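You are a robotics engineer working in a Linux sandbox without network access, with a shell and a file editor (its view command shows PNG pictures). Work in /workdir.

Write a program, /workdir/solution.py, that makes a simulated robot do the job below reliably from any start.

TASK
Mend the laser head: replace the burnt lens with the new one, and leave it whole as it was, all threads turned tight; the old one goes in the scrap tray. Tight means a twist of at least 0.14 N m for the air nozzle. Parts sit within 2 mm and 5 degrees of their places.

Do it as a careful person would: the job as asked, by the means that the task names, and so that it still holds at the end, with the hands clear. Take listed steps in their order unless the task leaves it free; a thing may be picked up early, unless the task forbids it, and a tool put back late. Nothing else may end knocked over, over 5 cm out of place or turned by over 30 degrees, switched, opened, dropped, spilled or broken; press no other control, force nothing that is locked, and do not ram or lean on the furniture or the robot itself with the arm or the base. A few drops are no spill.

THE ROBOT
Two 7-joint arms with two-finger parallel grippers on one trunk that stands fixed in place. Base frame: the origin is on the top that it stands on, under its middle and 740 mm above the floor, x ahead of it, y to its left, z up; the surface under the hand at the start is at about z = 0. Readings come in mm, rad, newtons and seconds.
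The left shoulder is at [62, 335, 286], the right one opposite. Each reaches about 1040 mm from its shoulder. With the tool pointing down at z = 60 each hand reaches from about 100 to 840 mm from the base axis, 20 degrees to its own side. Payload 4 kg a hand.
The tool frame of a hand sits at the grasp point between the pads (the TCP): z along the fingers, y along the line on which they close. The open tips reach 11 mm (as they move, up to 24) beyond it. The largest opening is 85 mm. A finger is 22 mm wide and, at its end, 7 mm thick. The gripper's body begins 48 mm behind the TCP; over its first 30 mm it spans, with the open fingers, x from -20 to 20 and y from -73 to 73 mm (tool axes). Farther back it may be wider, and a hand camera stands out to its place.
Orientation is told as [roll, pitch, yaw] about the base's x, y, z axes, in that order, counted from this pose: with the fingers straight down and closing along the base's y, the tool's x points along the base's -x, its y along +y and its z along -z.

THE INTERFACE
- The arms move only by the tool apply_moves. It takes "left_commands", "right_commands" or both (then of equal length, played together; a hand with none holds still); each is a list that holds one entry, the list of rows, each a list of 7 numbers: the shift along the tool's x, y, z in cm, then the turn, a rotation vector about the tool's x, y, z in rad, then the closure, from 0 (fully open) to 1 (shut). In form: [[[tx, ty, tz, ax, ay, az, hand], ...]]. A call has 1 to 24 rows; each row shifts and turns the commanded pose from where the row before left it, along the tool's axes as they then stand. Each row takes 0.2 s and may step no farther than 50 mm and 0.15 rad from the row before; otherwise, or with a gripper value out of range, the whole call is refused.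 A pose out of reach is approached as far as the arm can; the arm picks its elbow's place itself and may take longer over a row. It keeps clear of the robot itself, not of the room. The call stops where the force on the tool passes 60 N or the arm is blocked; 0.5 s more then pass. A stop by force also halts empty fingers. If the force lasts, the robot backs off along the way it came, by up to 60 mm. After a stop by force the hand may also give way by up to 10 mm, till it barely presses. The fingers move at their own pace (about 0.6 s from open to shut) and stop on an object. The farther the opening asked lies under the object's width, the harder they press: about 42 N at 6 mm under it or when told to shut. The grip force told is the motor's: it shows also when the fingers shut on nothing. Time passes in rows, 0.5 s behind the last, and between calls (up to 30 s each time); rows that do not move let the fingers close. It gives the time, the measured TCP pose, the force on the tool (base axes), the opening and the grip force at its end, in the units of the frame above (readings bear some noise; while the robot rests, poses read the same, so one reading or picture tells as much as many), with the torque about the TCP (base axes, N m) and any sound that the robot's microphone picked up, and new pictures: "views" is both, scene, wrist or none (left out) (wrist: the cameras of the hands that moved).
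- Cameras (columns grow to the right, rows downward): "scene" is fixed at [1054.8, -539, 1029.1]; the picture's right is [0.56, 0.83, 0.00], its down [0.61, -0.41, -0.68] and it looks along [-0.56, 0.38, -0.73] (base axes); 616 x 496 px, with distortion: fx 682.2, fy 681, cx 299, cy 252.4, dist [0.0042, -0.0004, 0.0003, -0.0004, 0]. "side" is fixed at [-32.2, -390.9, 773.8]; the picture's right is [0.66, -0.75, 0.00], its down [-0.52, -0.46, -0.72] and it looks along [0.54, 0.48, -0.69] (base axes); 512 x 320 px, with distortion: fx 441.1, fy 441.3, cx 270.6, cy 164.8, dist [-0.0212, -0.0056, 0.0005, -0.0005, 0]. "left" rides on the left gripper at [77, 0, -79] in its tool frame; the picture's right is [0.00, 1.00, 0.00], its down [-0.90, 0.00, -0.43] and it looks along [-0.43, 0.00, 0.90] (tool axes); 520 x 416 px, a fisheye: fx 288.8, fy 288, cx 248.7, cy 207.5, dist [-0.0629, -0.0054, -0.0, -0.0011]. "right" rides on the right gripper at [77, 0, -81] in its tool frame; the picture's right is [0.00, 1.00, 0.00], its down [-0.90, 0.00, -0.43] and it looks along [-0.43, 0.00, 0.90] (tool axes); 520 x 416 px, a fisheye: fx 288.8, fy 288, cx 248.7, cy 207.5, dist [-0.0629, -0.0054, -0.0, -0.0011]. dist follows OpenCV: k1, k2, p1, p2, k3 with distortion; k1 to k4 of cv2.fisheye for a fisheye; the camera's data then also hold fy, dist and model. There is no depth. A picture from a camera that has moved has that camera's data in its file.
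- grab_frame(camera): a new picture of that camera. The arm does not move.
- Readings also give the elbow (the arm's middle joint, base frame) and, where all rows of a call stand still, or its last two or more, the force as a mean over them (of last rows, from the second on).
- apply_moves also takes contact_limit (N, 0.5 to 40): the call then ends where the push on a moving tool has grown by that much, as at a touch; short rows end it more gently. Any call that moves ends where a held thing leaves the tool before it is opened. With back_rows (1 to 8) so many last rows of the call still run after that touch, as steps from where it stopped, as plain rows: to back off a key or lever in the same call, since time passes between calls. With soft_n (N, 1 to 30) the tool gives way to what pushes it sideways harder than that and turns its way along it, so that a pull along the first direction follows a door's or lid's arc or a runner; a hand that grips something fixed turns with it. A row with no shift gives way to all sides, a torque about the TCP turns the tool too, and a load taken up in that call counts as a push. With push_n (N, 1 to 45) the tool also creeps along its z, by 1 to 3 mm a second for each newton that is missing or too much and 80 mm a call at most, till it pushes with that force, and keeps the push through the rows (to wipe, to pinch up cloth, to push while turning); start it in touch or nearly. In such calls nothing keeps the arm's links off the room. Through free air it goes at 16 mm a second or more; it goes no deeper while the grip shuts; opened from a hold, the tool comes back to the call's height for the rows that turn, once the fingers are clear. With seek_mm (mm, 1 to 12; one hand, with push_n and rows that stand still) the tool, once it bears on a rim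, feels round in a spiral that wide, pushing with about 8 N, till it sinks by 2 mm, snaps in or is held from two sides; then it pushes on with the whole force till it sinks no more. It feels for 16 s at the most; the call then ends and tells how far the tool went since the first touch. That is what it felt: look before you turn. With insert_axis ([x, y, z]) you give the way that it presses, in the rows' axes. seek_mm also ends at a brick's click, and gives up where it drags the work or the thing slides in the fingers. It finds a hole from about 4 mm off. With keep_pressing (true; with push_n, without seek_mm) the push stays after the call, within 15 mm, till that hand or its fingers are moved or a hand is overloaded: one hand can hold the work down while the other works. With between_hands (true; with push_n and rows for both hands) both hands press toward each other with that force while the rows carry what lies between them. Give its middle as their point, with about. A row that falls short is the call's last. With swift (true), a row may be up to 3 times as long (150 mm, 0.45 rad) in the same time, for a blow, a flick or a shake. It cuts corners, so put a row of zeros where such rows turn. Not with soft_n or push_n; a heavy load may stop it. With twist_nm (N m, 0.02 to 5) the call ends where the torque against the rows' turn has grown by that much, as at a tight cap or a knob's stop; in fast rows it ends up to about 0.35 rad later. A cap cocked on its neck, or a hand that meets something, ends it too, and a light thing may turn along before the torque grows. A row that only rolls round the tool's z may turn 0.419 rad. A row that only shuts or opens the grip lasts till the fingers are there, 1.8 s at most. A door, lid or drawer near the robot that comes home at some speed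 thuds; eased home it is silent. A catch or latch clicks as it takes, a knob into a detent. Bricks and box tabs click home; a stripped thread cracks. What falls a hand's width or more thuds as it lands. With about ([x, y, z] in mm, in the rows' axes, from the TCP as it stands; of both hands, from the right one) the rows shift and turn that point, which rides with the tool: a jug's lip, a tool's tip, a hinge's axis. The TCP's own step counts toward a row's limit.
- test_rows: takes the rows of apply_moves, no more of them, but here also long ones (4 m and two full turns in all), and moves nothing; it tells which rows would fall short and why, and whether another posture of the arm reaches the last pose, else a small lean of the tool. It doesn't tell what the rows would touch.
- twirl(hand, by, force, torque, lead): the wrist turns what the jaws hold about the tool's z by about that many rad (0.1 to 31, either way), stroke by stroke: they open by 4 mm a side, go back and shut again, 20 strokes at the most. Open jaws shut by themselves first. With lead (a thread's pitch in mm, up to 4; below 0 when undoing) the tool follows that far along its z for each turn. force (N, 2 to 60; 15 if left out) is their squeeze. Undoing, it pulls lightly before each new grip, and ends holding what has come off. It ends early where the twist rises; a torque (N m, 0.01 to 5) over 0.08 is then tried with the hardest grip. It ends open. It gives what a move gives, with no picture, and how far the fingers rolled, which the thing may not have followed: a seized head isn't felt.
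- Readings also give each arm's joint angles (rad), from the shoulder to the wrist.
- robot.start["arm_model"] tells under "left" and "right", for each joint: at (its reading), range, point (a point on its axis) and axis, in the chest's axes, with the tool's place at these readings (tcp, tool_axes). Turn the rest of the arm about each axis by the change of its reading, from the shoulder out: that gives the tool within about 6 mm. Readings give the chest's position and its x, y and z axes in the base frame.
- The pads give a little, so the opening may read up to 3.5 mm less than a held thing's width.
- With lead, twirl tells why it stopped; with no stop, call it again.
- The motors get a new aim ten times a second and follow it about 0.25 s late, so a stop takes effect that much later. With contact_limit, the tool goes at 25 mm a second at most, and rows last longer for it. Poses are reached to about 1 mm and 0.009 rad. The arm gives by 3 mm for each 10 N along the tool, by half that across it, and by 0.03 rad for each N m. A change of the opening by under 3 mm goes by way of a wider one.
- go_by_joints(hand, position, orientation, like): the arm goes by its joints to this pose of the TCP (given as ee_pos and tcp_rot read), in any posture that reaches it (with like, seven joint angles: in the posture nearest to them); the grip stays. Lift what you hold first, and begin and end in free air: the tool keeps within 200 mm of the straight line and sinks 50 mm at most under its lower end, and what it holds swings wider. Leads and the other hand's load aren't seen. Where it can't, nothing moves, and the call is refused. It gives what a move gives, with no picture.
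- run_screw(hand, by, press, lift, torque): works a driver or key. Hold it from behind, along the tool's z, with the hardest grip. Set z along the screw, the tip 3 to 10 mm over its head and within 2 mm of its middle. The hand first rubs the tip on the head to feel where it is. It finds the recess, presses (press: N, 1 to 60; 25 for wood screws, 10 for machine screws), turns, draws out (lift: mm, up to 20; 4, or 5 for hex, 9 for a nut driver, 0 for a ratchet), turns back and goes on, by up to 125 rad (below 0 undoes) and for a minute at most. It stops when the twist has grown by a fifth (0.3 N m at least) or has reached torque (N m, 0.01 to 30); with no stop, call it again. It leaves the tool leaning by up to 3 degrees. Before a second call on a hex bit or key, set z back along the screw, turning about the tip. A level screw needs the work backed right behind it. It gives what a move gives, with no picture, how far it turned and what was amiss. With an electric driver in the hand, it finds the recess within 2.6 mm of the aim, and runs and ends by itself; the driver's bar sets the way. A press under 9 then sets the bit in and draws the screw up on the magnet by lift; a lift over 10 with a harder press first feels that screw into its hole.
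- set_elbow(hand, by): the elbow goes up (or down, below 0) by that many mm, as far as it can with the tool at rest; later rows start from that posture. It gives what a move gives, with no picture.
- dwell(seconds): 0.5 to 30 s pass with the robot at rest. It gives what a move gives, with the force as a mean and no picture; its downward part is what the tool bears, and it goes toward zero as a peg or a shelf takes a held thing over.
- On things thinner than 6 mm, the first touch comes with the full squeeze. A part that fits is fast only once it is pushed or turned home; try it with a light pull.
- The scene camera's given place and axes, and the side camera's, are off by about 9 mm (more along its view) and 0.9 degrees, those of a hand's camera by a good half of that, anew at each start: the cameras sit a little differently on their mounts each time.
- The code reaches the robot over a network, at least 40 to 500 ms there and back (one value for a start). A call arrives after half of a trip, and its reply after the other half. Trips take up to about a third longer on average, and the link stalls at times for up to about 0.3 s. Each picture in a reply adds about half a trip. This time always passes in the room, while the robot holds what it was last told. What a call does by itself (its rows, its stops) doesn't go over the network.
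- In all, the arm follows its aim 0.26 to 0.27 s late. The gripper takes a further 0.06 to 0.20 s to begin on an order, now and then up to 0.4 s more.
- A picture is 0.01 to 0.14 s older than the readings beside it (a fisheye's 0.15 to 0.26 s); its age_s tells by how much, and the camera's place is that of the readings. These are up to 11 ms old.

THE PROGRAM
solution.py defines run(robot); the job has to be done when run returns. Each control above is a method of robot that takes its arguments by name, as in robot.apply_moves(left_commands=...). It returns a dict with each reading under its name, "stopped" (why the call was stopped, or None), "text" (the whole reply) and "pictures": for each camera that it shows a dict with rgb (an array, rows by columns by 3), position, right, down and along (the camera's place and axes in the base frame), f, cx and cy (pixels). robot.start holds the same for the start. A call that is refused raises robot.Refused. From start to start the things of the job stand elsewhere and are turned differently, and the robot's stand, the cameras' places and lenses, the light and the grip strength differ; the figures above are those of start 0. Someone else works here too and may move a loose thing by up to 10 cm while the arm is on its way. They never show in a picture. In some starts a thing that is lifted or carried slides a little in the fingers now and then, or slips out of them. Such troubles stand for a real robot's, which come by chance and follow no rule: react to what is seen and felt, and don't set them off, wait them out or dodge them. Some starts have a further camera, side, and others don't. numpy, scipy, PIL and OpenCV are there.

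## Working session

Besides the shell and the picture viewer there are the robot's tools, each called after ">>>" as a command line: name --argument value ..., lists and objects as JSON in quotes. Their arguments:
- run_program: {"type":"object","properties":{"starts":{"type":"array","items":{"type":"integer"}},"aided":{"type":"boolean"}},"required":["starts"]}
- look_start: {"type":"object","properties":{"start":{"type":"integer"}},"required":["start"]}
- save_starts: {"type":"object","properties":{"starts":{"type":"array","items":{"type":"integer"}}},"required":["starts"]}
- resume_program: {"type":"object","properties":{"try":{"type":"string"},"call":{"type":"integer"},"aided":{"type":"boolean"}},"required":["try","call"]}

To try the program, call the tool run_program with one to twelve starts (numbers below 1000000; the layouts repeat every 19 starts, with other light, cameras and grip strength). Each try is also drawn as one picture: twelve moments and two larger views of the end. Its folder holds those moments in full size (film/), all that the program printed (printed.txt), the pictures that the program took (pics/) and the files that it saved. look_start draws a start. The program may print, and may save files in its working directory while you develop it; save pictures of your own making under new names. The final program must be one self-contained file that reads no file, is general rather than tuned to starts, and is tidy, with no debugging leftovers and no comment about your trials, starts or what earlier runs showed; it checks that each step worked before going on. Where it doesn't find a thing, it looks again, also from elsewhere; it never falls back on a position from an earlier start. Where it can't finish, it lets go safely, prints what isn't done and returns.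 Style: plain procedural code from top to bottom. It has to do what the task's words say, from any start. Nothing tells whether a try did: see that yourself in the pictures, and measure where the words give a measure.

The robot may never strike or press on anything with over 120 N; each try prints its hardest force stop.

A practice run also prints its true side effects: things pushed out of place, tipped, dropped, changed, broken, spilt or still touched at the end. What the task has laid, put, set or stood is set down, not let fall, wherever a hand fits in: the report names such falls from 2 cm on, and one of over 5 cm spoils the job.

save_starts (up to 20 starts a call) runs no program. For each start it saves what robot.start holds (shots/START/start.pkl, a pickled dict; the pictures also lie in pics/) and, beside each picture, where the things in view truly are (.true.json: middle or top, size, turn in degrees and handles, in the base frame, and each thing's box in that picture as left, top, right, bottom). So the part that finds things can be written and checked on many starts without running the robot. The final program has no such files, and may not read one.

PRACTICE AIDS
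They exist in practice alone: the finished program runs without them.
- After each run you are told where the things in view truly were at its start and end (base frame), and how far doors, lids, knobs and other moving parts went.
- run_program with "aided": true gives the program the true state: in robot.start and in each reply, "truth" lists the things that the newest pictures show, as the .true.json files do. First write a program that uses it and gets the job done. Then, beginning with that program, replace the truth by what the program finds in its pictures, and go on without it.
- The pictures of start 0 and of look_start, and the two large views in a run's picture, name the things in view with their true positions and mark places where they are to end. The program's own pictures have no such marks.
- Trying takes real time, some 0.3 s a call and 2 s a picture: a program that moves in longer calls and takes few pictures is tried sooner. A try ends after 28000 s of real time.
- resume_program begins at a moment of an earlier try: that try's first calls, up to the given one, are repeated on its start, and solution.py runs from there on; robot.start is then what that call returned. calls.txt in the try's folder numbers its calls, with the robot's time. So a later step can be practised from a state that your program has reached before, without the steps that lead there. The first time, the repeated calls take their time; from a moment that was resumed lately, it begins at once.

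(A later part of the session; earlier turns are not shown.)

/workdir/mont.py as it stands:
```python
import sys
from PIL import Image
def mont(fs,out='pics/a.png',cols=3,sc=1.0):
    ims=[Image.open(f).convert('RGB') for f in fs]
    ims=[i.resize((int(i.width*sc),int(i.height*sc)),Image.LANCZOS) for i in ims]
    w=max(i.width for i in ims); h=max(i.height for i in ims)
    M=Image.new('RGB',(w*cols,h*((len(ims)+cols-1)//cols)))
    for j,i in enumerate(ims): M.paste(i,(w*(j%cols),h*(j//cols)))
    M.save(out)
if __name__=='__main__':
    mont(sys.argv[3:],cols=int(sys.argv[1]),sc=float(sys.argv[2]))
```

View /workdir/pics/s72a.png

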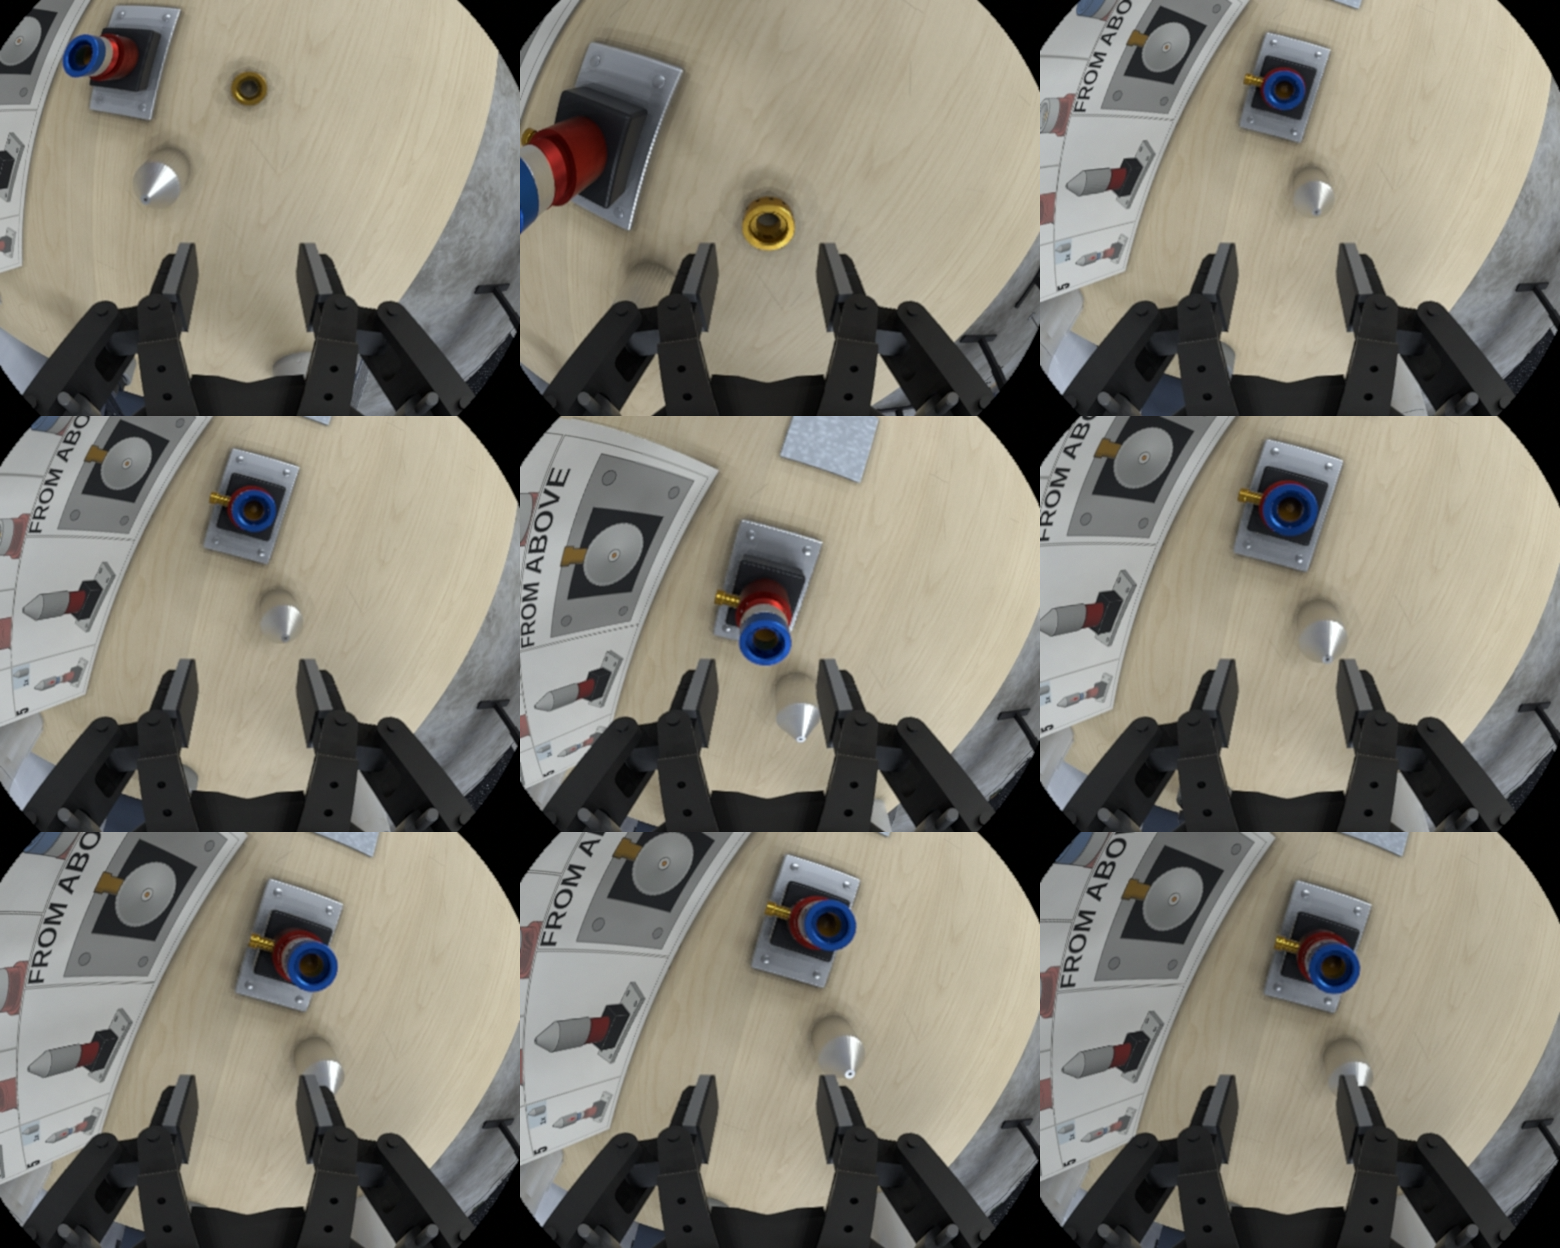

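View /workdir/pics/s72b.png

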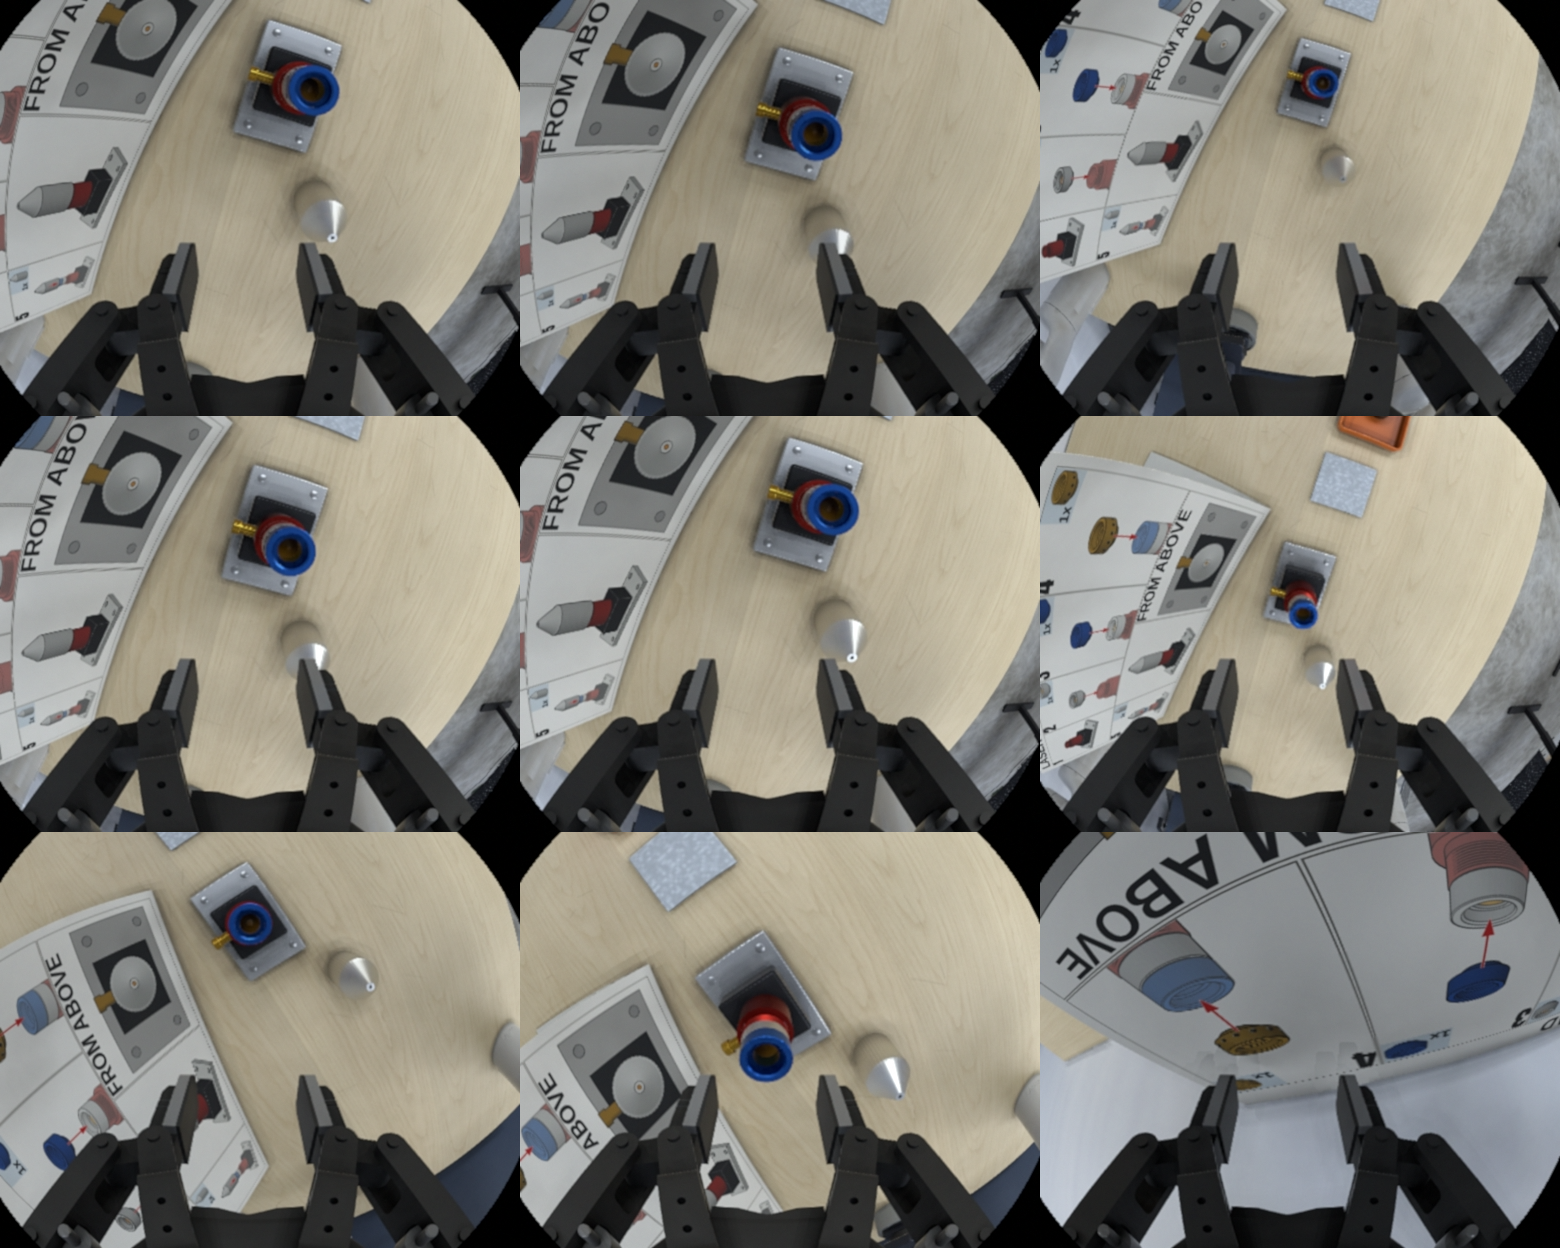

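```bash
cd /workdir && cat > solution.py <<'E'
import numpy as np
def run(robot):
    print({k:v for k,v in robot.start.items() if k in ('t','right_ee_pos','right_grip_width','text')})
    for i in range(6):
        r=robot.grab_frame(camera='scene')
        print(r.get('t'),[ (t.get('name'),t.get('middle') or t.get('top')) for t in r.get('truth',[])] )
        r=robot.dwell(seconds=0.5); print(r['text'][:300])
E
cat dev.py | head -80
```

```text
# ======== development hooks
import pickle, time, traceback
np.set_printoptions(precision=2, suppress=True, linewidth=200)
RESUME = __RESUME__
_log = []
def dbg(*a):
    s = ' '.join(('%.3f' % x if isinstance(x, (float, np.floating)) else str(x)) for x in a)
    with open('log.txt', 'a') as f: f.write('%4d %s\n' % (job.robot.n, s))
    if s[:1].isupper() or s.startswith('end'): print('%4d %s' % (job.robot.n, s[:110]))
def dbg_map():
    im = np.stack([job.bare * 255, (job.to_tall > 0) * 255, job.bare * 255], -1).astype(np.uint8)
    cv2.imwrite('map.png', im[::-1, ::-1])
PARTS = {p.name: p for p in WORN + MENDED}
def dbg_resume():
    if RESUME:
        st = pickle.load(open(RESUME[0], 'rb'))
        job.robot.n = st.pop('n')
        vars(job).update(st)
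        job.held, job.lost = PARTS.get(job.held), PARTS.get(job.lost)
        job.stack, job.missing = [PARTS[n] for n in job.stack], [PARTS[n] for n in job.missing]
def dbg_step(name):
    st = {k: v for k, v in vars(job).items() if k not in ('robot', 'now')}
    for k in ('held', 'lost'): st[k] = st[k] and st[k].name
    for k in ('stack', 'missing'): st[k] = [p.name for p in st[k]]
    st['n'] = job.robot.n
    pickle.dump(st, open('state_%03d.pkl' % job.robot.n, 'wb'))
    dbg('==', name, 't', job.now['t'], 'real', round(time.time() - job.robot.t0))
class Proxy:
    def __init__(self, robot):
        self.r = robot; self.n = 0; self.start = robot.start; self.Refused = robot.Refused; self.t0 = time.time()
        self.f = open('trace.txt', 'w'); self.last = {}
    def __getattr__(self, name):
        def call(**kw):
            r = getattr(self.r, name)(**kw); self.n += 1
            rows = kw.get('right_commands')
            o = {k: v for k, v in kw.items() if 'commands' not in k}
            if name == 'test_rows': self.f.write('%d test %s\n' % (self.n, r['text'][:150].replace('\n', ' ')))
            elif name == 'grab_frame':
                T = {t['name']: (t.get('centre'), t.get('tilt')) for t in r.get('truth', [])}
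                self.f.write('%d pic %s\n' % (self.n, {k: v for k, v in T.items() if self.last.get(k) != v})); self.last.update(T)
            else:
                self.f.write('%d %s %s %s t %s p %s r %s F %s Tz %s w %s j7 %s el %s %s\n' % (self.n, name[:5], len(rows[0]) if rows else '', o or '', r.get('t'), r.get('right_ee_pos'), r.get('right_tcp_rot'), r.get('right_wrist_force'), r.get('right_torque', [0] * 3)[2], r.get('right_grip_width'), r.get('right_joint angles', [0] * 7)[6], r.get('right_elbow', [0] * 3)[2], r.get('stopped') or ''))
                snd = [l for l in r['text'].split('\n') if 'sound' in l.lower() or 'heard' in l.lower()]
                if snd: dbg('SOUND', snd)
                if r.get('stopped') and name == 'apply_moves' and 'contact_limit' not in kw and 'twist_nm' not in kw: dbg('STOP', r['stopped'])
            self.f.flush()
            return r
        return call
_run = run
def run(robot):
    p = Proxy(robot)
    try: _run(p)
    except Exception: print(traceback.format_exc())
    dbg('end t', job.now['t'], 'real', round(time.time() - p.t0))
```

>>> resume_program --try "042_start72" --call 274 --aided true

```text
start 72: the program ran to its end; ended at 398 s after 12 calls; force stops 0; side effects: head swirl on the floor; picture: runs/043_start72/film.png
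truly, at the start (base frame, mm): new lens middle [587.0, -162.0, 9.0], turned -5.0 degrees; air nozzle middle [472.0, -63.0, 102.0], turned -6.0 degrees; head scrap top [742.0, -116.0, 4.0], turned -6.0 degrees; leaflet middle [407.0, 157.0, 133.0], turned -21.0 degrees
truly, at the end (base frame, mm): new lens middle [472.0, -63.0, 79.0], turned -55.0 degrees; spacer ring middle [472.0, -64.0, 91.0], turned 2.0 degrees; air nozzle middle [367.0, -113.0, 37.0], turned 43.0 degrees; burnt lens middle [741.0, -118.0, 13.0], turned 84.0 degrees; head scrap top [742.0, -116.0, 4.0], turned -6.0 degrees; leaflet middle [407.0, 157.0, 133.0], turned -21.0 degrees; scrap tray middle [742.0, -116.0, 11.0], turned -6.0 degrees
.0, 0.03, 0.01]
left_grip_width: 85.0
left_gripper_force: 0.1
left_joint angles: [0.173, 0.003, -0.112, 1.398, 0.002, 1.74, 2.466]
lef
None [('new lens', None), ('spacer ring', None), ('air nozzle', None), ('burnt lens', None), ('head scrap', [742.0, -116.0, 4.0]), ('leaflet', None), ('scrap tray', None)]
t: 392.7
left_ee_pos: [357.8, 242.0, 450.1]
left_tcp_rot: [0.0, -0.002, 0.391]
left_wrist_force: [0.3, 0.0, 0.4]
left_mean force: [0.29, 0.0, 0.06]
left_torque: [0.01, 0.01, -0.03]
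left_grip_width: 85.0
left_gripper_force: 0.1
left_joint angles: [0.173, 0.003, -0.112, 1.398, 0.002, 1.74, 2.466]
left
None [('new lens', None), ('spacer ring', None), ('air nozzle', None), ('burnt lens', None), ('head scrap', [742.0, -116.0, 4.0]), ('leaflet', None), ('scrap tray', None)]
t: 394.0
left_ee_pos: [357.8, 242.0, 450.1]
left_tcp_rot: [0.0, -0.002, 0.391]
left_wrist_force: [0.1, -1.3, -0.8]
left_mean force: [0.14, 0.12, -0.08]
left_torque: [0.0, -0.02, 0.01]
left_grip_width: 85.0
left_gripper_force: 0.1
left_joint angles: [0.173, 0.003, -0.112, 1.398, 0.002, 1.74, 2.466]
l
None [('new lens', None), ('spacer ring', None), ('air nozzle', None), ('burnt lens', None), ('head scrap', [742.0, -116.0, 4.0]), ('leaflet', None), ('scrap tray', None)]
t: 395.6
left_ee_pos: [357.8, 242.0, 450.1]
left_tcp_rot: [0.0, -0.002, 0.391]
left_wrist_force: [-0.7, -0.5, -0.2]
left_mean force: [0.16, -0.08, -0.19]
left_torque: [-0.03, -0.03, -0.04]
left_grip_width: 85.0
left_gripper_force: 0.0
left_joint angles: [0.173, 0.003, -0.112, 1.398, 0.002, 1.74, 2.4
None [('new lens', None), ('spacer ring', None), ('air nozzle', None), ('burnt lens', None), ('head scrap', [742.0, -116.0, 4.0]), ('leaflet', None), ('scrap tray', None)]
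t: 396.9
left_ee_pos: [357.8, 242.0, 450.1]
left_tcp_rot: [0.0, -0.002, 0.391]
left_wrist_force: [0.2, -0.2, -0.5]
left_mean force: [-0.23, -0.05, -0.32]
left_torque: [-0.01, 0.0, -0.02]
left_grip_width: 85.0
left_gripper_force: 0.1
left_joint angles: [0.173, 0.003, -0.112, 1.398, 0.002, 1.74, 2.466
None [('new lens', None), ('spacer ring', None), ('air nozzle', None), ('burnt lens', None), ('head scrap', [742.0, -116.0, 4.0]), ('leaflet', None), ('scrap tray', None)]
t: 398.3
left_ee_pos: [357.8, 242.0, 450.1]
left_tcp_rot: [0.0, -0.002, 0.391]
left_wrist_force: [-0.1, 0.3, -0.5]
left_mean force: [0.2, -0.35, 0.05]
left_torque: [-0.01, 0.0, 0.03]
left_grip_width: 85.0
left_gripper_force: 0.1
left_joint angles: [0.173, 0.003, -0.112, 1.398, 0.002, 1.74, 2.466]
le
```

```bash
cd /workdir && cp final_v1.py solution.py; head -c 2500 runs/043_start72/printed.txt; ls runs/043_start72/pics | tail -12; ls runs/043_start72/film
```

```text
{'text': "t: 389.9\nleft_ee_pos: [357.7, 242.0, 450.1]\nleft_tcp_rot: [0.0, -0.002, 0.391]\nleft_wrist_force: [0.3, 0.4, 0.4]\nleft_torque: [-0.01, -0.01, -0.02]\nleft_grip_width: 85.0\nleft_gripper_force: 0.0\nleft_joint angles: [0.173, 0.003, -0.112, 1.398, 0.002, 1.74, 2.466]\nleft_elbow: [62.7, 333.6, 707.5]\nright_ee_pos: [471.2, -60.4, 152.9]\nright_tcp_rot: [0.003, 0.003, -2.964]\nright_wrist_force: [-0.8, 0.5, 0.1]\nright_torque: [0.0, -0.02, -0.04]\nright_grip_width: 20.9\nright_gripper_force: 0.1\nright_joint angles: [1.136, 0.726, 0.942, 1.607, -0.63, 1.136, 0.138]\nright_elbow: [185.9, -75.0, 598.8]\nright joints allow a turn about the tool's z of: [3.665, -4.363]\nchest position: [-0.1, 0.2, 285.8]\nchest axes: [[1.0, 0.0, 0.0], [0.0, 1.0, 0.0], [0.0, 0.0, 1.0]]\nstopped in row 9 (right hand): the held thing left the tool; the commanded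 pose is now the measured one", 't': 389.9, 'right_ee_pos': [471.2, -60.4, 152.9], 'right_grip_width': 20.9}
None [('new lens', None), ('spacer ring', None), ('air nozzle', None), ('burnt lens', None), ('head scrap', [742.0, -116.0, 4.0]), ('leaflet', None), ('scrap tray', None)]
t: 391.3
left_ee_pos: [357.8, 242.0, 450.1]
left_tcp_rot: [0.0, -0.002, 0.391]
left_wrist_force: [0.3, -0.1, 0.2]
left_mean force: [-0.06, 0.09, 0.23]
left_torque: [0.0, 0.03, 0.01]
left_grip_width: 85.0
left_gripper_force: 0.1
left_joint angles: [0.173, 0.003, -0.112, 1.398, 0.002, 1.74, 2.466]
lef
None [('new lens', None), ('spacer ring', None), ('air nozzle', None), ('burnt lens', None), ('head scrap', [742.0, -116.0, 4.0]), ('leaflet', None), ('scrap tray', None)]
t: 392.7
left_ee_pos: [357.8, 242.0, 450.1]
left_tcp_rot: [0.0, -0.002, 0.391]
left_wrist_force: [0.3, 0.0, 0.4]
left_mean force: [0.29, 0.0, 0.06]
left_torque: [0.01, 0.01, -0.03]
left_grip_width: 85.0
left_gripper_force: 0.1
left_joint angles: [0.173, 0.003, -0.112, 1.398, 0.002, 1.74, 2.466]
left
None [('new lens', None), ('spacer ring', None), ('air nozzle', None), ('burnt lens', None), ('head scrap', [742.0, -116.0, 4.0]), ('leaflet', None), ('scrap tray', None)]
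t: 394.0
left_ee_pos: [357.8, 242.0, 450.1]
left_tcp_rot: [0.0, -0.002, 0.391]
left_wrist_force: [0.1, -1.3, -0.8]
left_mean force: [0.14, 0.12, -0.08]
left_torque: [0.0, -0.02, 0.01]
left_grip_width: 85.0
left_gripper_force: 0.1
left_joint angles: [0.173, 0.003, -0.112, 1.398, 0.002, 1.74, 2.466]
l
None [('new lens', None), ('spacer ring', None), ('air nozzle', None), ('burnt lens', None), ('head scrap', [74315_scene.json
315_scene.png
317_scene.json
317_scene.png
319_scene.json
319_scene.png
321_scene.json
321_scene.png
323_scene.json
323_scene.png
325_scene.json
325_scene.png
00_0s.png
01_24s.png
02_49s.png
03_85s.png
04_110s.png
05_140s.png
06_177s.png
07_225s.png
08_282s.png
09_369s.png
10_393s.png
11_398s.png
```

```bash
cd /workdir && p=runs/043_start72/pics && python mont.py 2 1.0 $p/315_scene.png runs/043_start72/film/09_369s.png
```

```text
(no output)
```

View /workdir/pics/a.png

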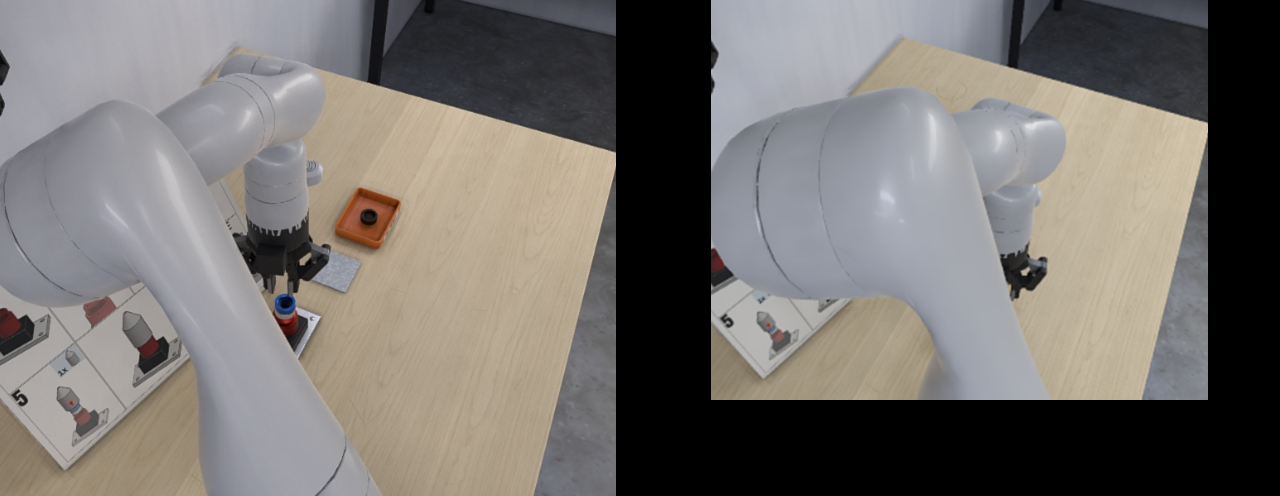

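```bash
cd /workdir && python build.py dev && cat rv.py ed.py build.py summ.py
```

```text
import main as m, numpy as np, glob, json, pickle, cv2, re, os
from vis import save
np.set_printoptions(precision=2,suppress=True,linewidth=200)
m.dbg=lambda *a:print('    ',*[round(float(x),3) if isinstance(x,(float,np.floating)) else x for x in a])
m.dbg_map=lambda:None
PARTS={p.name:p for p in m.WORN+m.MENDED}
def rd(r): return r if '/' in str(r) else sorted(glob.glob(f'runs/{r}*'))[0]
def pics(r):
    r=rd(r); L=open(r+'/trace.txt').read().split('\n'); out={}
    fs=[f for f in sorted(glob.glob(r+'/pics/*_right.png'),key=lambda f:int(os.path.basename(f).split('_')[0])) if '/000_' not in f]
    ns=[]; last=None
    for l in L:
        if ' pic ' in l: ns.append((int(l.split()[0]),last))
        elif ' p [' in l: last=l
    fs=fs[len(fs)-len(ns):] if len(fs)>len(ns) else fs
    return {n:(f,l) for (n,l),f in zip(ns,fs)}
def picture(f):
    j=json.load(open(f[:-4]+'.json')); j=j.get('camera',j) if isinstance(j.get('camera'),dict) else j
    p={k:(np.array(v) if isinstance(v,list) else v) for k,v in j.items()}
    p['rgb']=cv2.imread(f)[...,::-1].copy(); return p
def state(r,n=10**6):
    fs=[f for f in sorted(glob.glob(rd(r)+'/state_*.pkl')) if int(f[-7:-4])<=n]
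    st=pickle.load(open(fs[-1],'rb')); vars(m.job).update(st); m.job.stack=[PARTS[n] for n in st.get('stack',[])]; m.job.held=PARTS.get(st['held']); m.job.lying={k:(v if len(v)==4 else [*v[:2],15,v[2]]) for k,v in st['lying'].items()}; return st
def view(r,n,mount=None):
    st=state(r); f,l=pics(r)[n]
    v=m.make_view(picture(f),st['mount'] if mount is None else mount,st['wood_tone'])
    g=re.search(r' p (\[.*?\]) r (\[.*?\])',l); v['p']=np.array(eval(g[1])); v['R']=m.Rotation.from_euler('xyz',eval(g[2])).as_matrix()@m.DOWN
    return v
def overlay(v,part,pose,half=50,sc=4):
    c=m.project(v,pose[:3]-[0,0,5]); x0,y0=int(c[0])-half,int(c[1])-half
    A=np.array([[sc,0,-sc*x0],[0,sc,-sc*y0]],float); im=cv2.warpAffine(v['rgb'],A,(2*half*sc,2*half*sc),flags=cv2.INTER_CUBIC)
    ax=m.turn([*pose[3:],0])
    for r,d,s in part.edges:
        for q in m.project(v,pose[:3]-d*ax[:,2]+r*m.circle(24)@ax.T): cv2.circle(im,(int(round((q[0]-x0)*sc)),int(round((q[1]-y0)*sc))),1,(255,0,255),-1)
    return im
def sub(a,b,f='main.py'):
    s=open(f).read(); assert s.count(a)==1,(s.count(a),a[:70]); open(f,'w').write(s.replace(a,b))
def fn(name,b,f='main.py'):
    s=open(f).read(); i=s.index('\ndef '+name+'(')+1
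    j=s.find('\n\n\n',i); j=len(s) if j<0 else j
    open(f,'w').write(s[:i]+b.strip('\n')+s[j:] if b.strip() else s[:i]+s[j+3:])
import sys,re
src=open('/workdir/main.py').read()
if sys.argv[1]=='final':
    out=''.join(l for l in src.splitlines(True) if not l.rstrip().endswith('#D'))
else:
    out=src+open('/workdir/dev.py').read().replace('__RESUME__',repr((sys.argv[2],)) if len(sys.argv)>2 else 'None')
    if sys.argv[1].endswith('.py'): out+=open(sys.argv[1]).read()
compile(out,'solution.py','exec')
open('/workdir/solution.py','w').write(out)
import sys,glob,re
for d in sorted(glob.glob('runs/%s_*'%sys.argv[1])):
    try: L=open(d+'/log.txt').read().split('\n')
    except: continue
    T=open(d+'/trace.txt').read().split('\n')
    F=[(max(map(abs,eval(g[1]))),l.split()[0]) for l in T if (g:=re.search(r' F (\[.*?\])',l))]
    el=min(float(g[1]) for l in T if (g:=re.search(r' el (\S+)',l)))
    print(d[5:],'maxF',max(F),'elbow',el,'steps',sum('==' in l for l in L),[l.split('undone')[1] for l in L if ' undone ' in l], [l[5:] for l in L if l[5:8]=='end'])
```

>>> run_program --starts '[72,68,75]'

```text
start 72: the program ran to its end; ended at 586 s after 412 calls; force stops 0; side effects: none; picture: runs/044_start72/film.png
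truly, at the start (base frame, mm): new lens middle [587.0, -162.0, 9.0], turned -5.0 degrees; air nozzle middle [472.0, -63.0, 102.0], turned -6.0 degrees; head scrap top [742.0, -116.0, 4.0], turned -6.0 degrees; leaflet middle [407.0, 157.0, 133.0], turned -21.0 degrees
truly, at the end (base frame, mm): new lens middle [471.0, -63.0, 79.0], turned -36.0 degrees; air nozzle middle [472.0, -63.0, 102.0], turned -6.0 degrees; burnt lens middle [743.0, -116.0, 13.0], turned 54.0 degrees; head scrap top [742.0, -116.0, 4.0], turned -6.0 degrees; leaflet middle [407.0, 157.0, 133.0], turned -21.0 degrees; scrap tray middle [742.0, -116.0, 11.0], turned -6.0 degrees
 110 SOUND ['heard: thud']
 110 STOP stopped in row 6 (right hand): the held thing left the tool; the commanded pose is now the measured one
 110 SLIPPED air ring [ 493.9 -176.3  118.1] 21.000
 110 MISHAP take the air ring off
 116 ON HEAD air ring None 0.000 0.000
 120 ON HEAD spacer [471.96 -61.91 103.     0.     0.  ] 5.870 0.970
 250 OVERTURNED air ring
 267 STRAIGHTEN [0.478, 1.009, 0.848, 2.351, -2.094, 1.592, 2.777]
 273 ON HEAD spacer [471.44 -64.02 103.     0.     0.  ] 5.896 0.997
 303 ON HEAD spacer [471.67 -63.91 103.     0.     0.  ] 5.597 0.939
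The laser head is mended.
 412 end t 586.300 real 788

start 68: the program ran to its end; ended at 584 s after 387 calls; force stops 0; side effects: none; picture: runs/044_start68/film.png
truly, at the start (base frame, mm): new lens middle [606.0, -51.0, 11.0], turned -56.0 degrees; air nozzle middle [472.0, -63.0, 102.0], turned -6.0 degrees; head scrap top [742.0, -116.0, 4.0], turned -6.0 degrees; leaflet middle [417.0, 188.0, 133.0], turned -14.0 degrees
truly, at the end (base frame, mm): new lens middle [471.0, -63.0, 79.0], turned -60.0 degrees; air nozzle middle [472.0, -63.0, 102.0], turned -8.0 degrees; burnt lens middle [739.0, -111.0, 13.0], turned 156.0 degrees; head scrap top [743.0, -116.0, 4.0], turned -6.0 degrees; leaflet middle [417.0, 188.0, 133.0], turned -14.0 degrees; scrap tray middle [743.0, -116.0, 11.0], turned -6.0 degrees
  78 SLIPPED air nozzle [471.2 -63.2 166.9] 30.900
  78 MISHAP take the air nozzle off
  84 ON HEAD air nozzle [471.48 -63.1  160.     0.     0.  ] 11.057 0.919
 194 SLID new lens [ 2.01 -0.22 -0.01] 0.406 6.920 [-0.22 -0.   14.7 ] [-0.  0. -1.]
 305 GRASP FAILED air nozzle [-0.29  0.07  0.5 ] 70.100
The laser head is mended.
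 387 end t 584.300 real 782

start 75: the program ran to its end; ended at 374 s after 405 calls; force stops 0; side effects: none; picture: runs/044_start75/film.png
truly, at the start (base frame, mm): new lens middle [37.0, -113.0, 9.0], turned 157.0 degrees; air nozzle middle [237.0, 28.0, 102.0], turned -96.0 degrees; head scrap top [127.0, -168.0, 4.0], turned -77.0 degrees; leaflet middle [517.0, -71.0, 133.0], turned -98.0 degrees
truly, at the end (base frame, mm): new lens middle [80.0, -60.0, 9.0], turned 155.0 degrees; spacer ring middle [296.0, -72.0, 9.0], turned -71.0 degrees; air ring middle [197.0, 139.0, 9.0], turned -84.0 degrees; air nozzle middle [310.0, 116.0, 37.0], turned -122.0 degrees; burnt lens middle [126.0, -170.0, 13.0], turned 172.0 degrees; head scrap top [127.0, -168.0, 4.0], turned -77.0 degrees; scrap tray middle [127.0, -168.0, 11.0], turned -77.0 degrees
 133 SLIPPED spacer [300.2 -68.5  64.4] 20.700
 133 MISHAP take the spacer off
 139 ON HEAD spacer None 0.000 0.000
 143 ON HEAD burnt lens [236.62  29.73  91.     0.     0.  ] 4.574 0.853
 213 STOP stopped in row 10 (right hand): the arm was blocked; the commanded pose is now the measured one
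 213 TRAVEL SHORT [ 72.03 -61.54  66.62] [ 90.6 -91.2 157. ] stopped in row 10 (right hand): the arm was blocked; t
 216 TRAVEL SHORT [ 72.03 -61.54  66.62] [ 90.6 -91.3 157. ] None
A try to fit the new lens failed: the arm did not get where it should.
 246 OVERTURNED new lens
 300 STRAIGHTEN [2.957, -1.88, 1.599, 2.173, 0.976, 1.192, 1.112]
A try to fit the new lens failed: a place is out of reach.
 333 STRAIGHTEN [3.06, -1.47, 1.644, 2.285, 0.913, 0.951, 1.035]
A try to see where the parts are failed: a place is out of reach.
 366 STRAIGHTEN [3.061, -1.44, 1.67, 2.285, 0.89, 0.923, 1.065]
A try to see where the parts are failed: a place is out of reach.
 399 STRAIGHTEN [3.06, -1.428, 1.669, 2.288, 0.894, 0.918, 1.052]
Not done: see where the parts are; fit the new lens; fit the spacer; fit the air ring; fit the air nozzle; turn the air nozzle tight.
 405 end t 373.900 real 603
```

```bash
cd /workdir && cp final_v1.py solution.py; cat runs/044_start75/log.txt | cut -c1-200 | sed -n '1,200p' | awk '$1>=125' ; sed -n '195,335p' runs/044_start75/trace.txt | grep -v ' test ' | cut -c1-230
```

```text
 128   grip spacer 30.000 33.100 hold [-0.09 -0.   14.4 ] 0.002 [0.8, 0.0, 1.0]
 131   pose [299.98 -67.94  37.9 ] yaw -1.222 tilt [0. 0.] cost 0.082 rank 0
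 133 SLIPPED spacer [300.2 -68.5  64.4] 20.700
 133 MISHAP take the spacer off
 133 == see where the parts are t 199.500 real 283
 136   pose [261.06 -37.07 209.  ] yaw -1.222 tilt [ 0. -0.] cost 0.002 rank 0
 139 ON HEAD spacer None 0.000 0.000
 140   pose [261.06 -37.07 197.  ] yaw -1.222 tilt [ 0. -0.] cost 0.002 rank 0
 143 ON HEAD burnt lens [236.62  29.73  91.     0.     0.  ] 4.574 0.853
 144   pose [236.62  29.73 105.5 ] yaw -1.222 tilt [ 0. -0.] cost 0.003 rank 0
 148   two views [236.6   29.69  86.57   0.     0.  ] 5.943 match 0.891 rim 0.770
 149   pose [ 324.17 -134.36  170.  ] yaw -1.222 tilt [ 0. -0.] cost 0.002 rank 0
 152   see spacer [295.9  -72.19  17.     0.     0.  ] edge 6.010 match 0.991
 152   tray [ 133.14 -165.47] [ 92.9  109.01] 13.134 9760.000
 152 == take the burnt lens off t 217.100 real 309
 153   pose [237.12  28.71 101.5 ] yaw -1.222 tilt [ 0. -0.] cost 0.002 rank 0
 157   is_at burnt lens [ 1.4  -0.39  0.  ] edge 7.354 colour 1.000
 166   grip burnt lens 29.800 33.300 hold [ 0.32  0.   14.7 ] 0.000 [-0.1, 0.5, 0.2]
 168 == put the burnt lens in the scrap tray t 236.300 real 329
 169   pose [  72.52 -130.47  170.  ] yaw 2.618 tilt [ 0. -0.] cost 1.218 rank 0
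 172   tray [ 127.43 -167.62] [ 83.95 108.68] 12.529 9004.000
 173   pose [ 134.62 -165.01   40.9 ] yaw -2.793 tilt [-0.12  0.33] cost 19.047 rank 0
 176   set down -1.727 1.300
 179   pose [  69.94 -132.12  170.  ] yaw 2.618 tilt [ 0. -0.] cost 0.434 rank 0
 182   see burnt lens [ 126.16 -169.74   17.      0.      0.  ] edge 5.276 match 0.974
 182   tray [ 127.29 -167.77] [ 83.53 108.96] 12.095 8992.000
 182   inside 40.255
 182 == fit the new lens t 259.100 real 365
 183   pose [ -19.31 -145.53  170.  ] yaw -2.618 tilt [ 0. -0.] cost 1.486 rank 0
 186   see new lens [  36.81 -113.29   17.      0.      0.  ] edge 5.794 match 0.964
 186   tray [ 125.65 -166.84] [ 84.17 110.13] 12.875 8688.000
 195   pose [  45.92 -113.29   31.17] yaw 3.142 tilt [0.  0.5] cost 76.093 rank 8
 199   two views [  36.55 -113.71   11.      0.      0.  ] 3.848 match 0.000 rim 0.548
 200   pose [ -28.97 -137.23  170.  ] yaw -2.793 tilt [ 0. -0.] cost 0.171 rank 0
 203   see new lens [ 67.08 -59.89  17.     0.     0.  ] edge 7.102 match 1.000
 207   pose [ 61.37 -55.1  183.7 ] yaw 2.443 tilt [0.22 0.27] cost 18.148 rank 3
 210   see new lens [ 68.31 -60.89  17.     0.     0.  ] edge 6.535 match 0.991
 211   pose [ 72.03 -61.54  33.12] yaw 2.967 tilt [0.03 0.2 ] cost 26.169 rank 0
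 213 STOP stopped in row 10 (right hand): the arm was blocked; the commanded pose is now the measured one
 213 TRAVEL SHORT [ 72.03 -61.54  66.62] [ 90.6 -91.2 157. ] stopped in row 10 (right hand): the arm was blocked; the commanded pose is now the measured one
 216 TRAVEL SHORT [ 72.03 -61.54  66.62] [ 90.6 -91.3 157. ] None
 218 == see where the parts are t 299.200 real 421
 220 == fit the new lens t 301.500 real 423
 221   pose [ 156.98 -112.07  152.7 ] yaw -0.524 tilt [0.1  0.17] cost 9.399 rank 0
 225   see new lens [ 67.47 -59.41  17.     0.     0.  ] edge 7.005 match 0.999
 225   tray [ 126.69 -166.36] [ 83.67 110.07] 12.095 8360.000
 242   pose [ 79.64 -63.84  28.4 ] yaw -0.349 tilt [0.26 0.7 ] cost 94.752 rank 16
 246   two views [ 66.58 -59.21  11.08   0.     0.  ] 6.143 match 0.999 rim 0.547
 246 OVERTURNED new lens
 258   pose [ 82.33 -61.99  24.68] yaw -0.175 tilt [0.17 0.98] cost 497.307 rank 11
 268   grip new lens 29.600 33.700 hold [-12.79   0.    26.46] -2.138 [0.7, 0.2, -0.1]
 300 STRAIGHTEN [2.957, -1.88, 1.599, 2.173, 0.976, 1.192, 1.112]
 302 == see where the parts are t 342.400 real 504
 333 STRAIGHTEN [3.06, -1.47, 1.644, 2.285, 0.913, 0.951, 1.035]
 335 == see where the parts are t 350.500 real 534
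 366 STRAIGHTEN [3.061, -1.44, 1.67, 2.285, 0.89, 0.923, 1.065]
 399 STRAIGHTEN [3.06, -1.428, 1.669, 2.288, 0.894, 0.918, 1.052]
 405 end t 373.900 real 603
196 apply 1  t 268.5 p [-19.5, -145.8, 168.7] r [0.003, 0.0, -2.62] F [0.6, 0.1, -0.1] Tz -0.02 w 47.3 j7 0.101 el 488.8 
197 apply 12  t 271.6 p [46.4, -113.8, 60.8] r [0.001, -0.51, -3.136] F [0.2, -0.4, 0.6] Tz 0.02 w 47.3 j7 0.382 el 543.7 
198 dwell  {'seconds': 0.5} t 272.6 p [46.3, -113.5, 61.1] r [-0.002, -0.504, -3.135] F [0.3, -0.8, -0.1] Tz -0.01 w 47.3 j7 0.382 el 541.6 
199 pic {}
201 apply 11  t 276.6 p [-30.1, -135.9, 174.5] r [0.004, 0.003, -2.795] F [-0.1, -0.8, -0.1] Tz -0.04 w 47.3 j7 -0.131 el 482.5 
202 dwell  {'seconds': 0.5} t 277.6 p [-29.9, -135.9, 174.6] r [0.004, 0.002, -2.796] F [0.2, 0.0, -0.3] Tz 0.01 w 47.3 j7 -0.129 el 483.6 
203 pic {}
208 apply 13  t 283.1 p [63.0, -55.3, 181.3] r [-0.002, -0.353, 2.442] F [0.6, -0.3, -0.1] Tz 0.0 w 47.3 j7 -0.529 el 545.3 
209 dwell  {'seconds': 0.5} t 284.1 p [63.0, -55.4, 181.1] r [-0.004, -0.353, 2.444] F [-1.0, 0.1, 0.6] Tz 0.01 w 47.3 j7 -0.529 el 545.3 
210 pic {}
212 apply 1  t 286.2 p [62.9, -55.4, 181.2] r [-0.004, -0.353, 2.444] F [0.6, 0.4, 0.1] Tz 0.0 w 47.3 j7 -0.529 el 545.3 
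213 apply 10  t 293.9 p [90.6, -91.2, 157.0] r [-0.009, -0.239, 2.964] F [0.2, -0.5, 0.0] Tz 0.02 w 47.3 j7 -1.937 el 657.4 stopped in row 10 (right hand): the arm was blocked; the commanded pose is now the measured one
214 apply 2  t 294.7 p [90.6, -91.3, 157.0] r [-0.009, -0.239, 2.964] F [0.1, 0.4, -0.1] Tz 0.0 w 47.3 j7 -1.937 el 657.4 
215 set_e  {'hand': 'right', 'by': 150} t 295.6 p [90.6, -91.3, 157.0] r [-0.009, -0.239, 2.964] F [-0.1, 0.4, -0.6] Tz -0.01 w 47.3 j7 -1.937 el 657.4 
216 apply 5  t 296.6 p [90.6, -91.3, 157.0] r [-0.009, -0.239, 2.964] F [0.5, -0.2, -0.2] Tz 0.03 w 47.3 j7 -1.937 el 657.4 
217 apply 1  t 297.4 p [90.6, -91.2, 176.8] r [-0.01, -0.239, 2.962] F [0.3, 0.5, 0.4] Tz -0.05 w 47.3 j7 -1.915 el 660.2 
218 set_e  {'hand': 'right', 'by': 150} t 299.2 p [90.6, -90.6, 176.4] r [-0.009, -0.239, 2.962] F [0.8, -0.5, 0.5] Tz 0.02 w 47.3 j7 -1.496 el 694.5 
219 apply 1  t 300.1 p [90.5, -90.7, 176.4] r [-0.009, -0.239, 2.963] F [0.4, 0.0, 0.4] Tz -0.01 w 47.3 j7 -1.496 el 696.1 
220 apply 4  t 301.5 p [91.1, -90.1, 207.5] r [-0.009, -0.239, 2.963] F [0.7, -0.1, -0.1] Tz -0.03 w 47.3 j7 -1.461 el 698.5 
222 apply 24  t 307.4 p [156.3, -113.0, 177.5] r [-0.002, 0.204, -0.524] F [-0.5, 0.4, 0.0] Tz -0.01 w 47.3 j7 0.365 el 507.8 
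223 apply 1  t 308.2 p [157.2, -113.6, 152.0] r [0.002, 0.199, -0.522] F [0.0, -0.6, -0.5] Tz 0.01 w 47.3 j7 0.333 el 498.7 
224 dwell  {'seconds': 0.5} t 309.2 p [157.4, -113.5, 152.2] r [0.004, 0.199, -0.522] F [0.7, -0.6, 0.1] Tz 0.0 w 47.3 j7 0.333 el 500.4 
225 pic {}
243 apply 1  t 314.1 p [157.4, -113.5, 152.2] r [0.004, 0.199, -0.522] F [-0.9, 0.7, -0.2] Tz 0.01 w 47.3 j7 0.333 el 498.4 
244 apply 10  t 316.8 p [79.9, -64.1, 63.6] r [-0.007, 0.755, -0.354] F [0.6, -0.8, 0.0] Tz -0.02 w 47.3 j7 0.623 el 241.5 
245 dwell  {'seconds': 0.5} t 317.9 p [80.1, -64.0, 64.1] r [-0.005, 0.751, -0.353] F [0.2, 0.4, 0.9] Tz 0.03 w 47.3 j7 0.618 el 243.7 
246 pic {}
259 apply 1  t 321.4 p [80.1, -64.0, 64.1] r [-0.005, 0.751, -0.353] F [0.6, -0.4, 0.0] Tz 0.0 w 47.3 j7 0.618 el 243.7 
260 apply 6  t 323.2 p [81.9, -62.1, 60.8] r [-0.002, 0.997, -0.176] F [-1.0, 0.2, 0.2] Tz 0.0 w 47.3 j7 1.051 el 156.1 
261 apply 1  t 324.0 p [82.8, -61.3, 60.9] r [-0.002, 0.995, -0.176] F [-0.8, -0.8, 0.4] Tz 0.0 w 47.3 j7 1.052 el 155.1 
262 apply 8 {'contact_limit': 6.0} t 326.2 p [81.0, -62.8, 25.3] r [0.0, 0.999, -0.176] F [-1.0, 0.6, 0.5] Tz -0.01 w 47.3 j7 1.134 el 147.5 
263 apply 1  t 327.0 p [81.7, -62.4, 24.4] r [0.002, 0.999, -0.174] F [0.4, 0.4, -0.6] Tz 0.01 w 47.3 j7 1.138 el 147.5 
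264 apply 1  t 327.8 p [82.8, -61.4, 24.1] r [0.002, 0.999, -0.174] F [-0.2, 0.5, -0.2] Tz 0.0 w 47.3 j7 1.14 el 145.6 
265 apply 1  t 328.6 p [83.6, -62.6, 25.2] r [0.002, 0.997, -0.174] F [-0.1, -0.2, -0.5] Tz -0.03 w 47.3 j7 1.14 el 147.7 
266 apply 1  t 329.4 p [82.3, -60.7, 24.0] r [-0.01, 1.004, -0.185] F [0.7, 0.1, 0.2] Tz 0.02 w 47.3 j7 1.141 el 146.0 
267 apply 1  t 330.2 p [82.0, -61.8, 25.1] r [0.005, 1.004, -0.166] F [0.3, 0.1, -1.2] Tz 0.04 w 47.3 j7 1.147 el 144.7 
268 apply 1  t 332.0 p [81.8, -61.9, 25.0] r [0.003, 1.004, -0.166] F [0.7, 0.2, -0.1] Tz 0.0 w 29.6 j7 1.147 el 144.8 
269 apply 3  t 333.2 p [81.5, -62.2, 50.5] r [0.004, 1.002, -0.166] F [0.3, -0.3, 0.0] Tz 0.0 w 29.6 j7 1.112 el 163.8 
301 apply 8  t 341.5 p [84.0, -61.4, 79.1] r [0.024, 0.759, -0.142] F [-0.4, -0.1, 0.4] Tz 0.0 w 29.6 j7 1.014 el 324.6 
302 set_e  {'hand': 'right', 'by': 150} t 342.4 p [83.9, -61.4, 79.0] r [0.023, 0.761, -0.143] F [-0.1, -1.0, -1.0] Tz -0.02 w 29.6 j7 1.035 el 334.8 
334 apply 6  t 349.6 p [83.9, -61.4, 79.0] r [0.023, 0.761, -0.143] F [0.1, 0.7, 0.3] Tz -0.01 w 29.6 j7 1.035 el 334.8 
335 set_e  {'hand': 'right', 'by': 150} t 350.5 p [84.0, -61.5, 78.9] r [0.023, 0.759, -0.143] F [-0.1, 0.7, 0.5] Tz 0.01 w 29.6 j7 1.065 el 348.9 
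```

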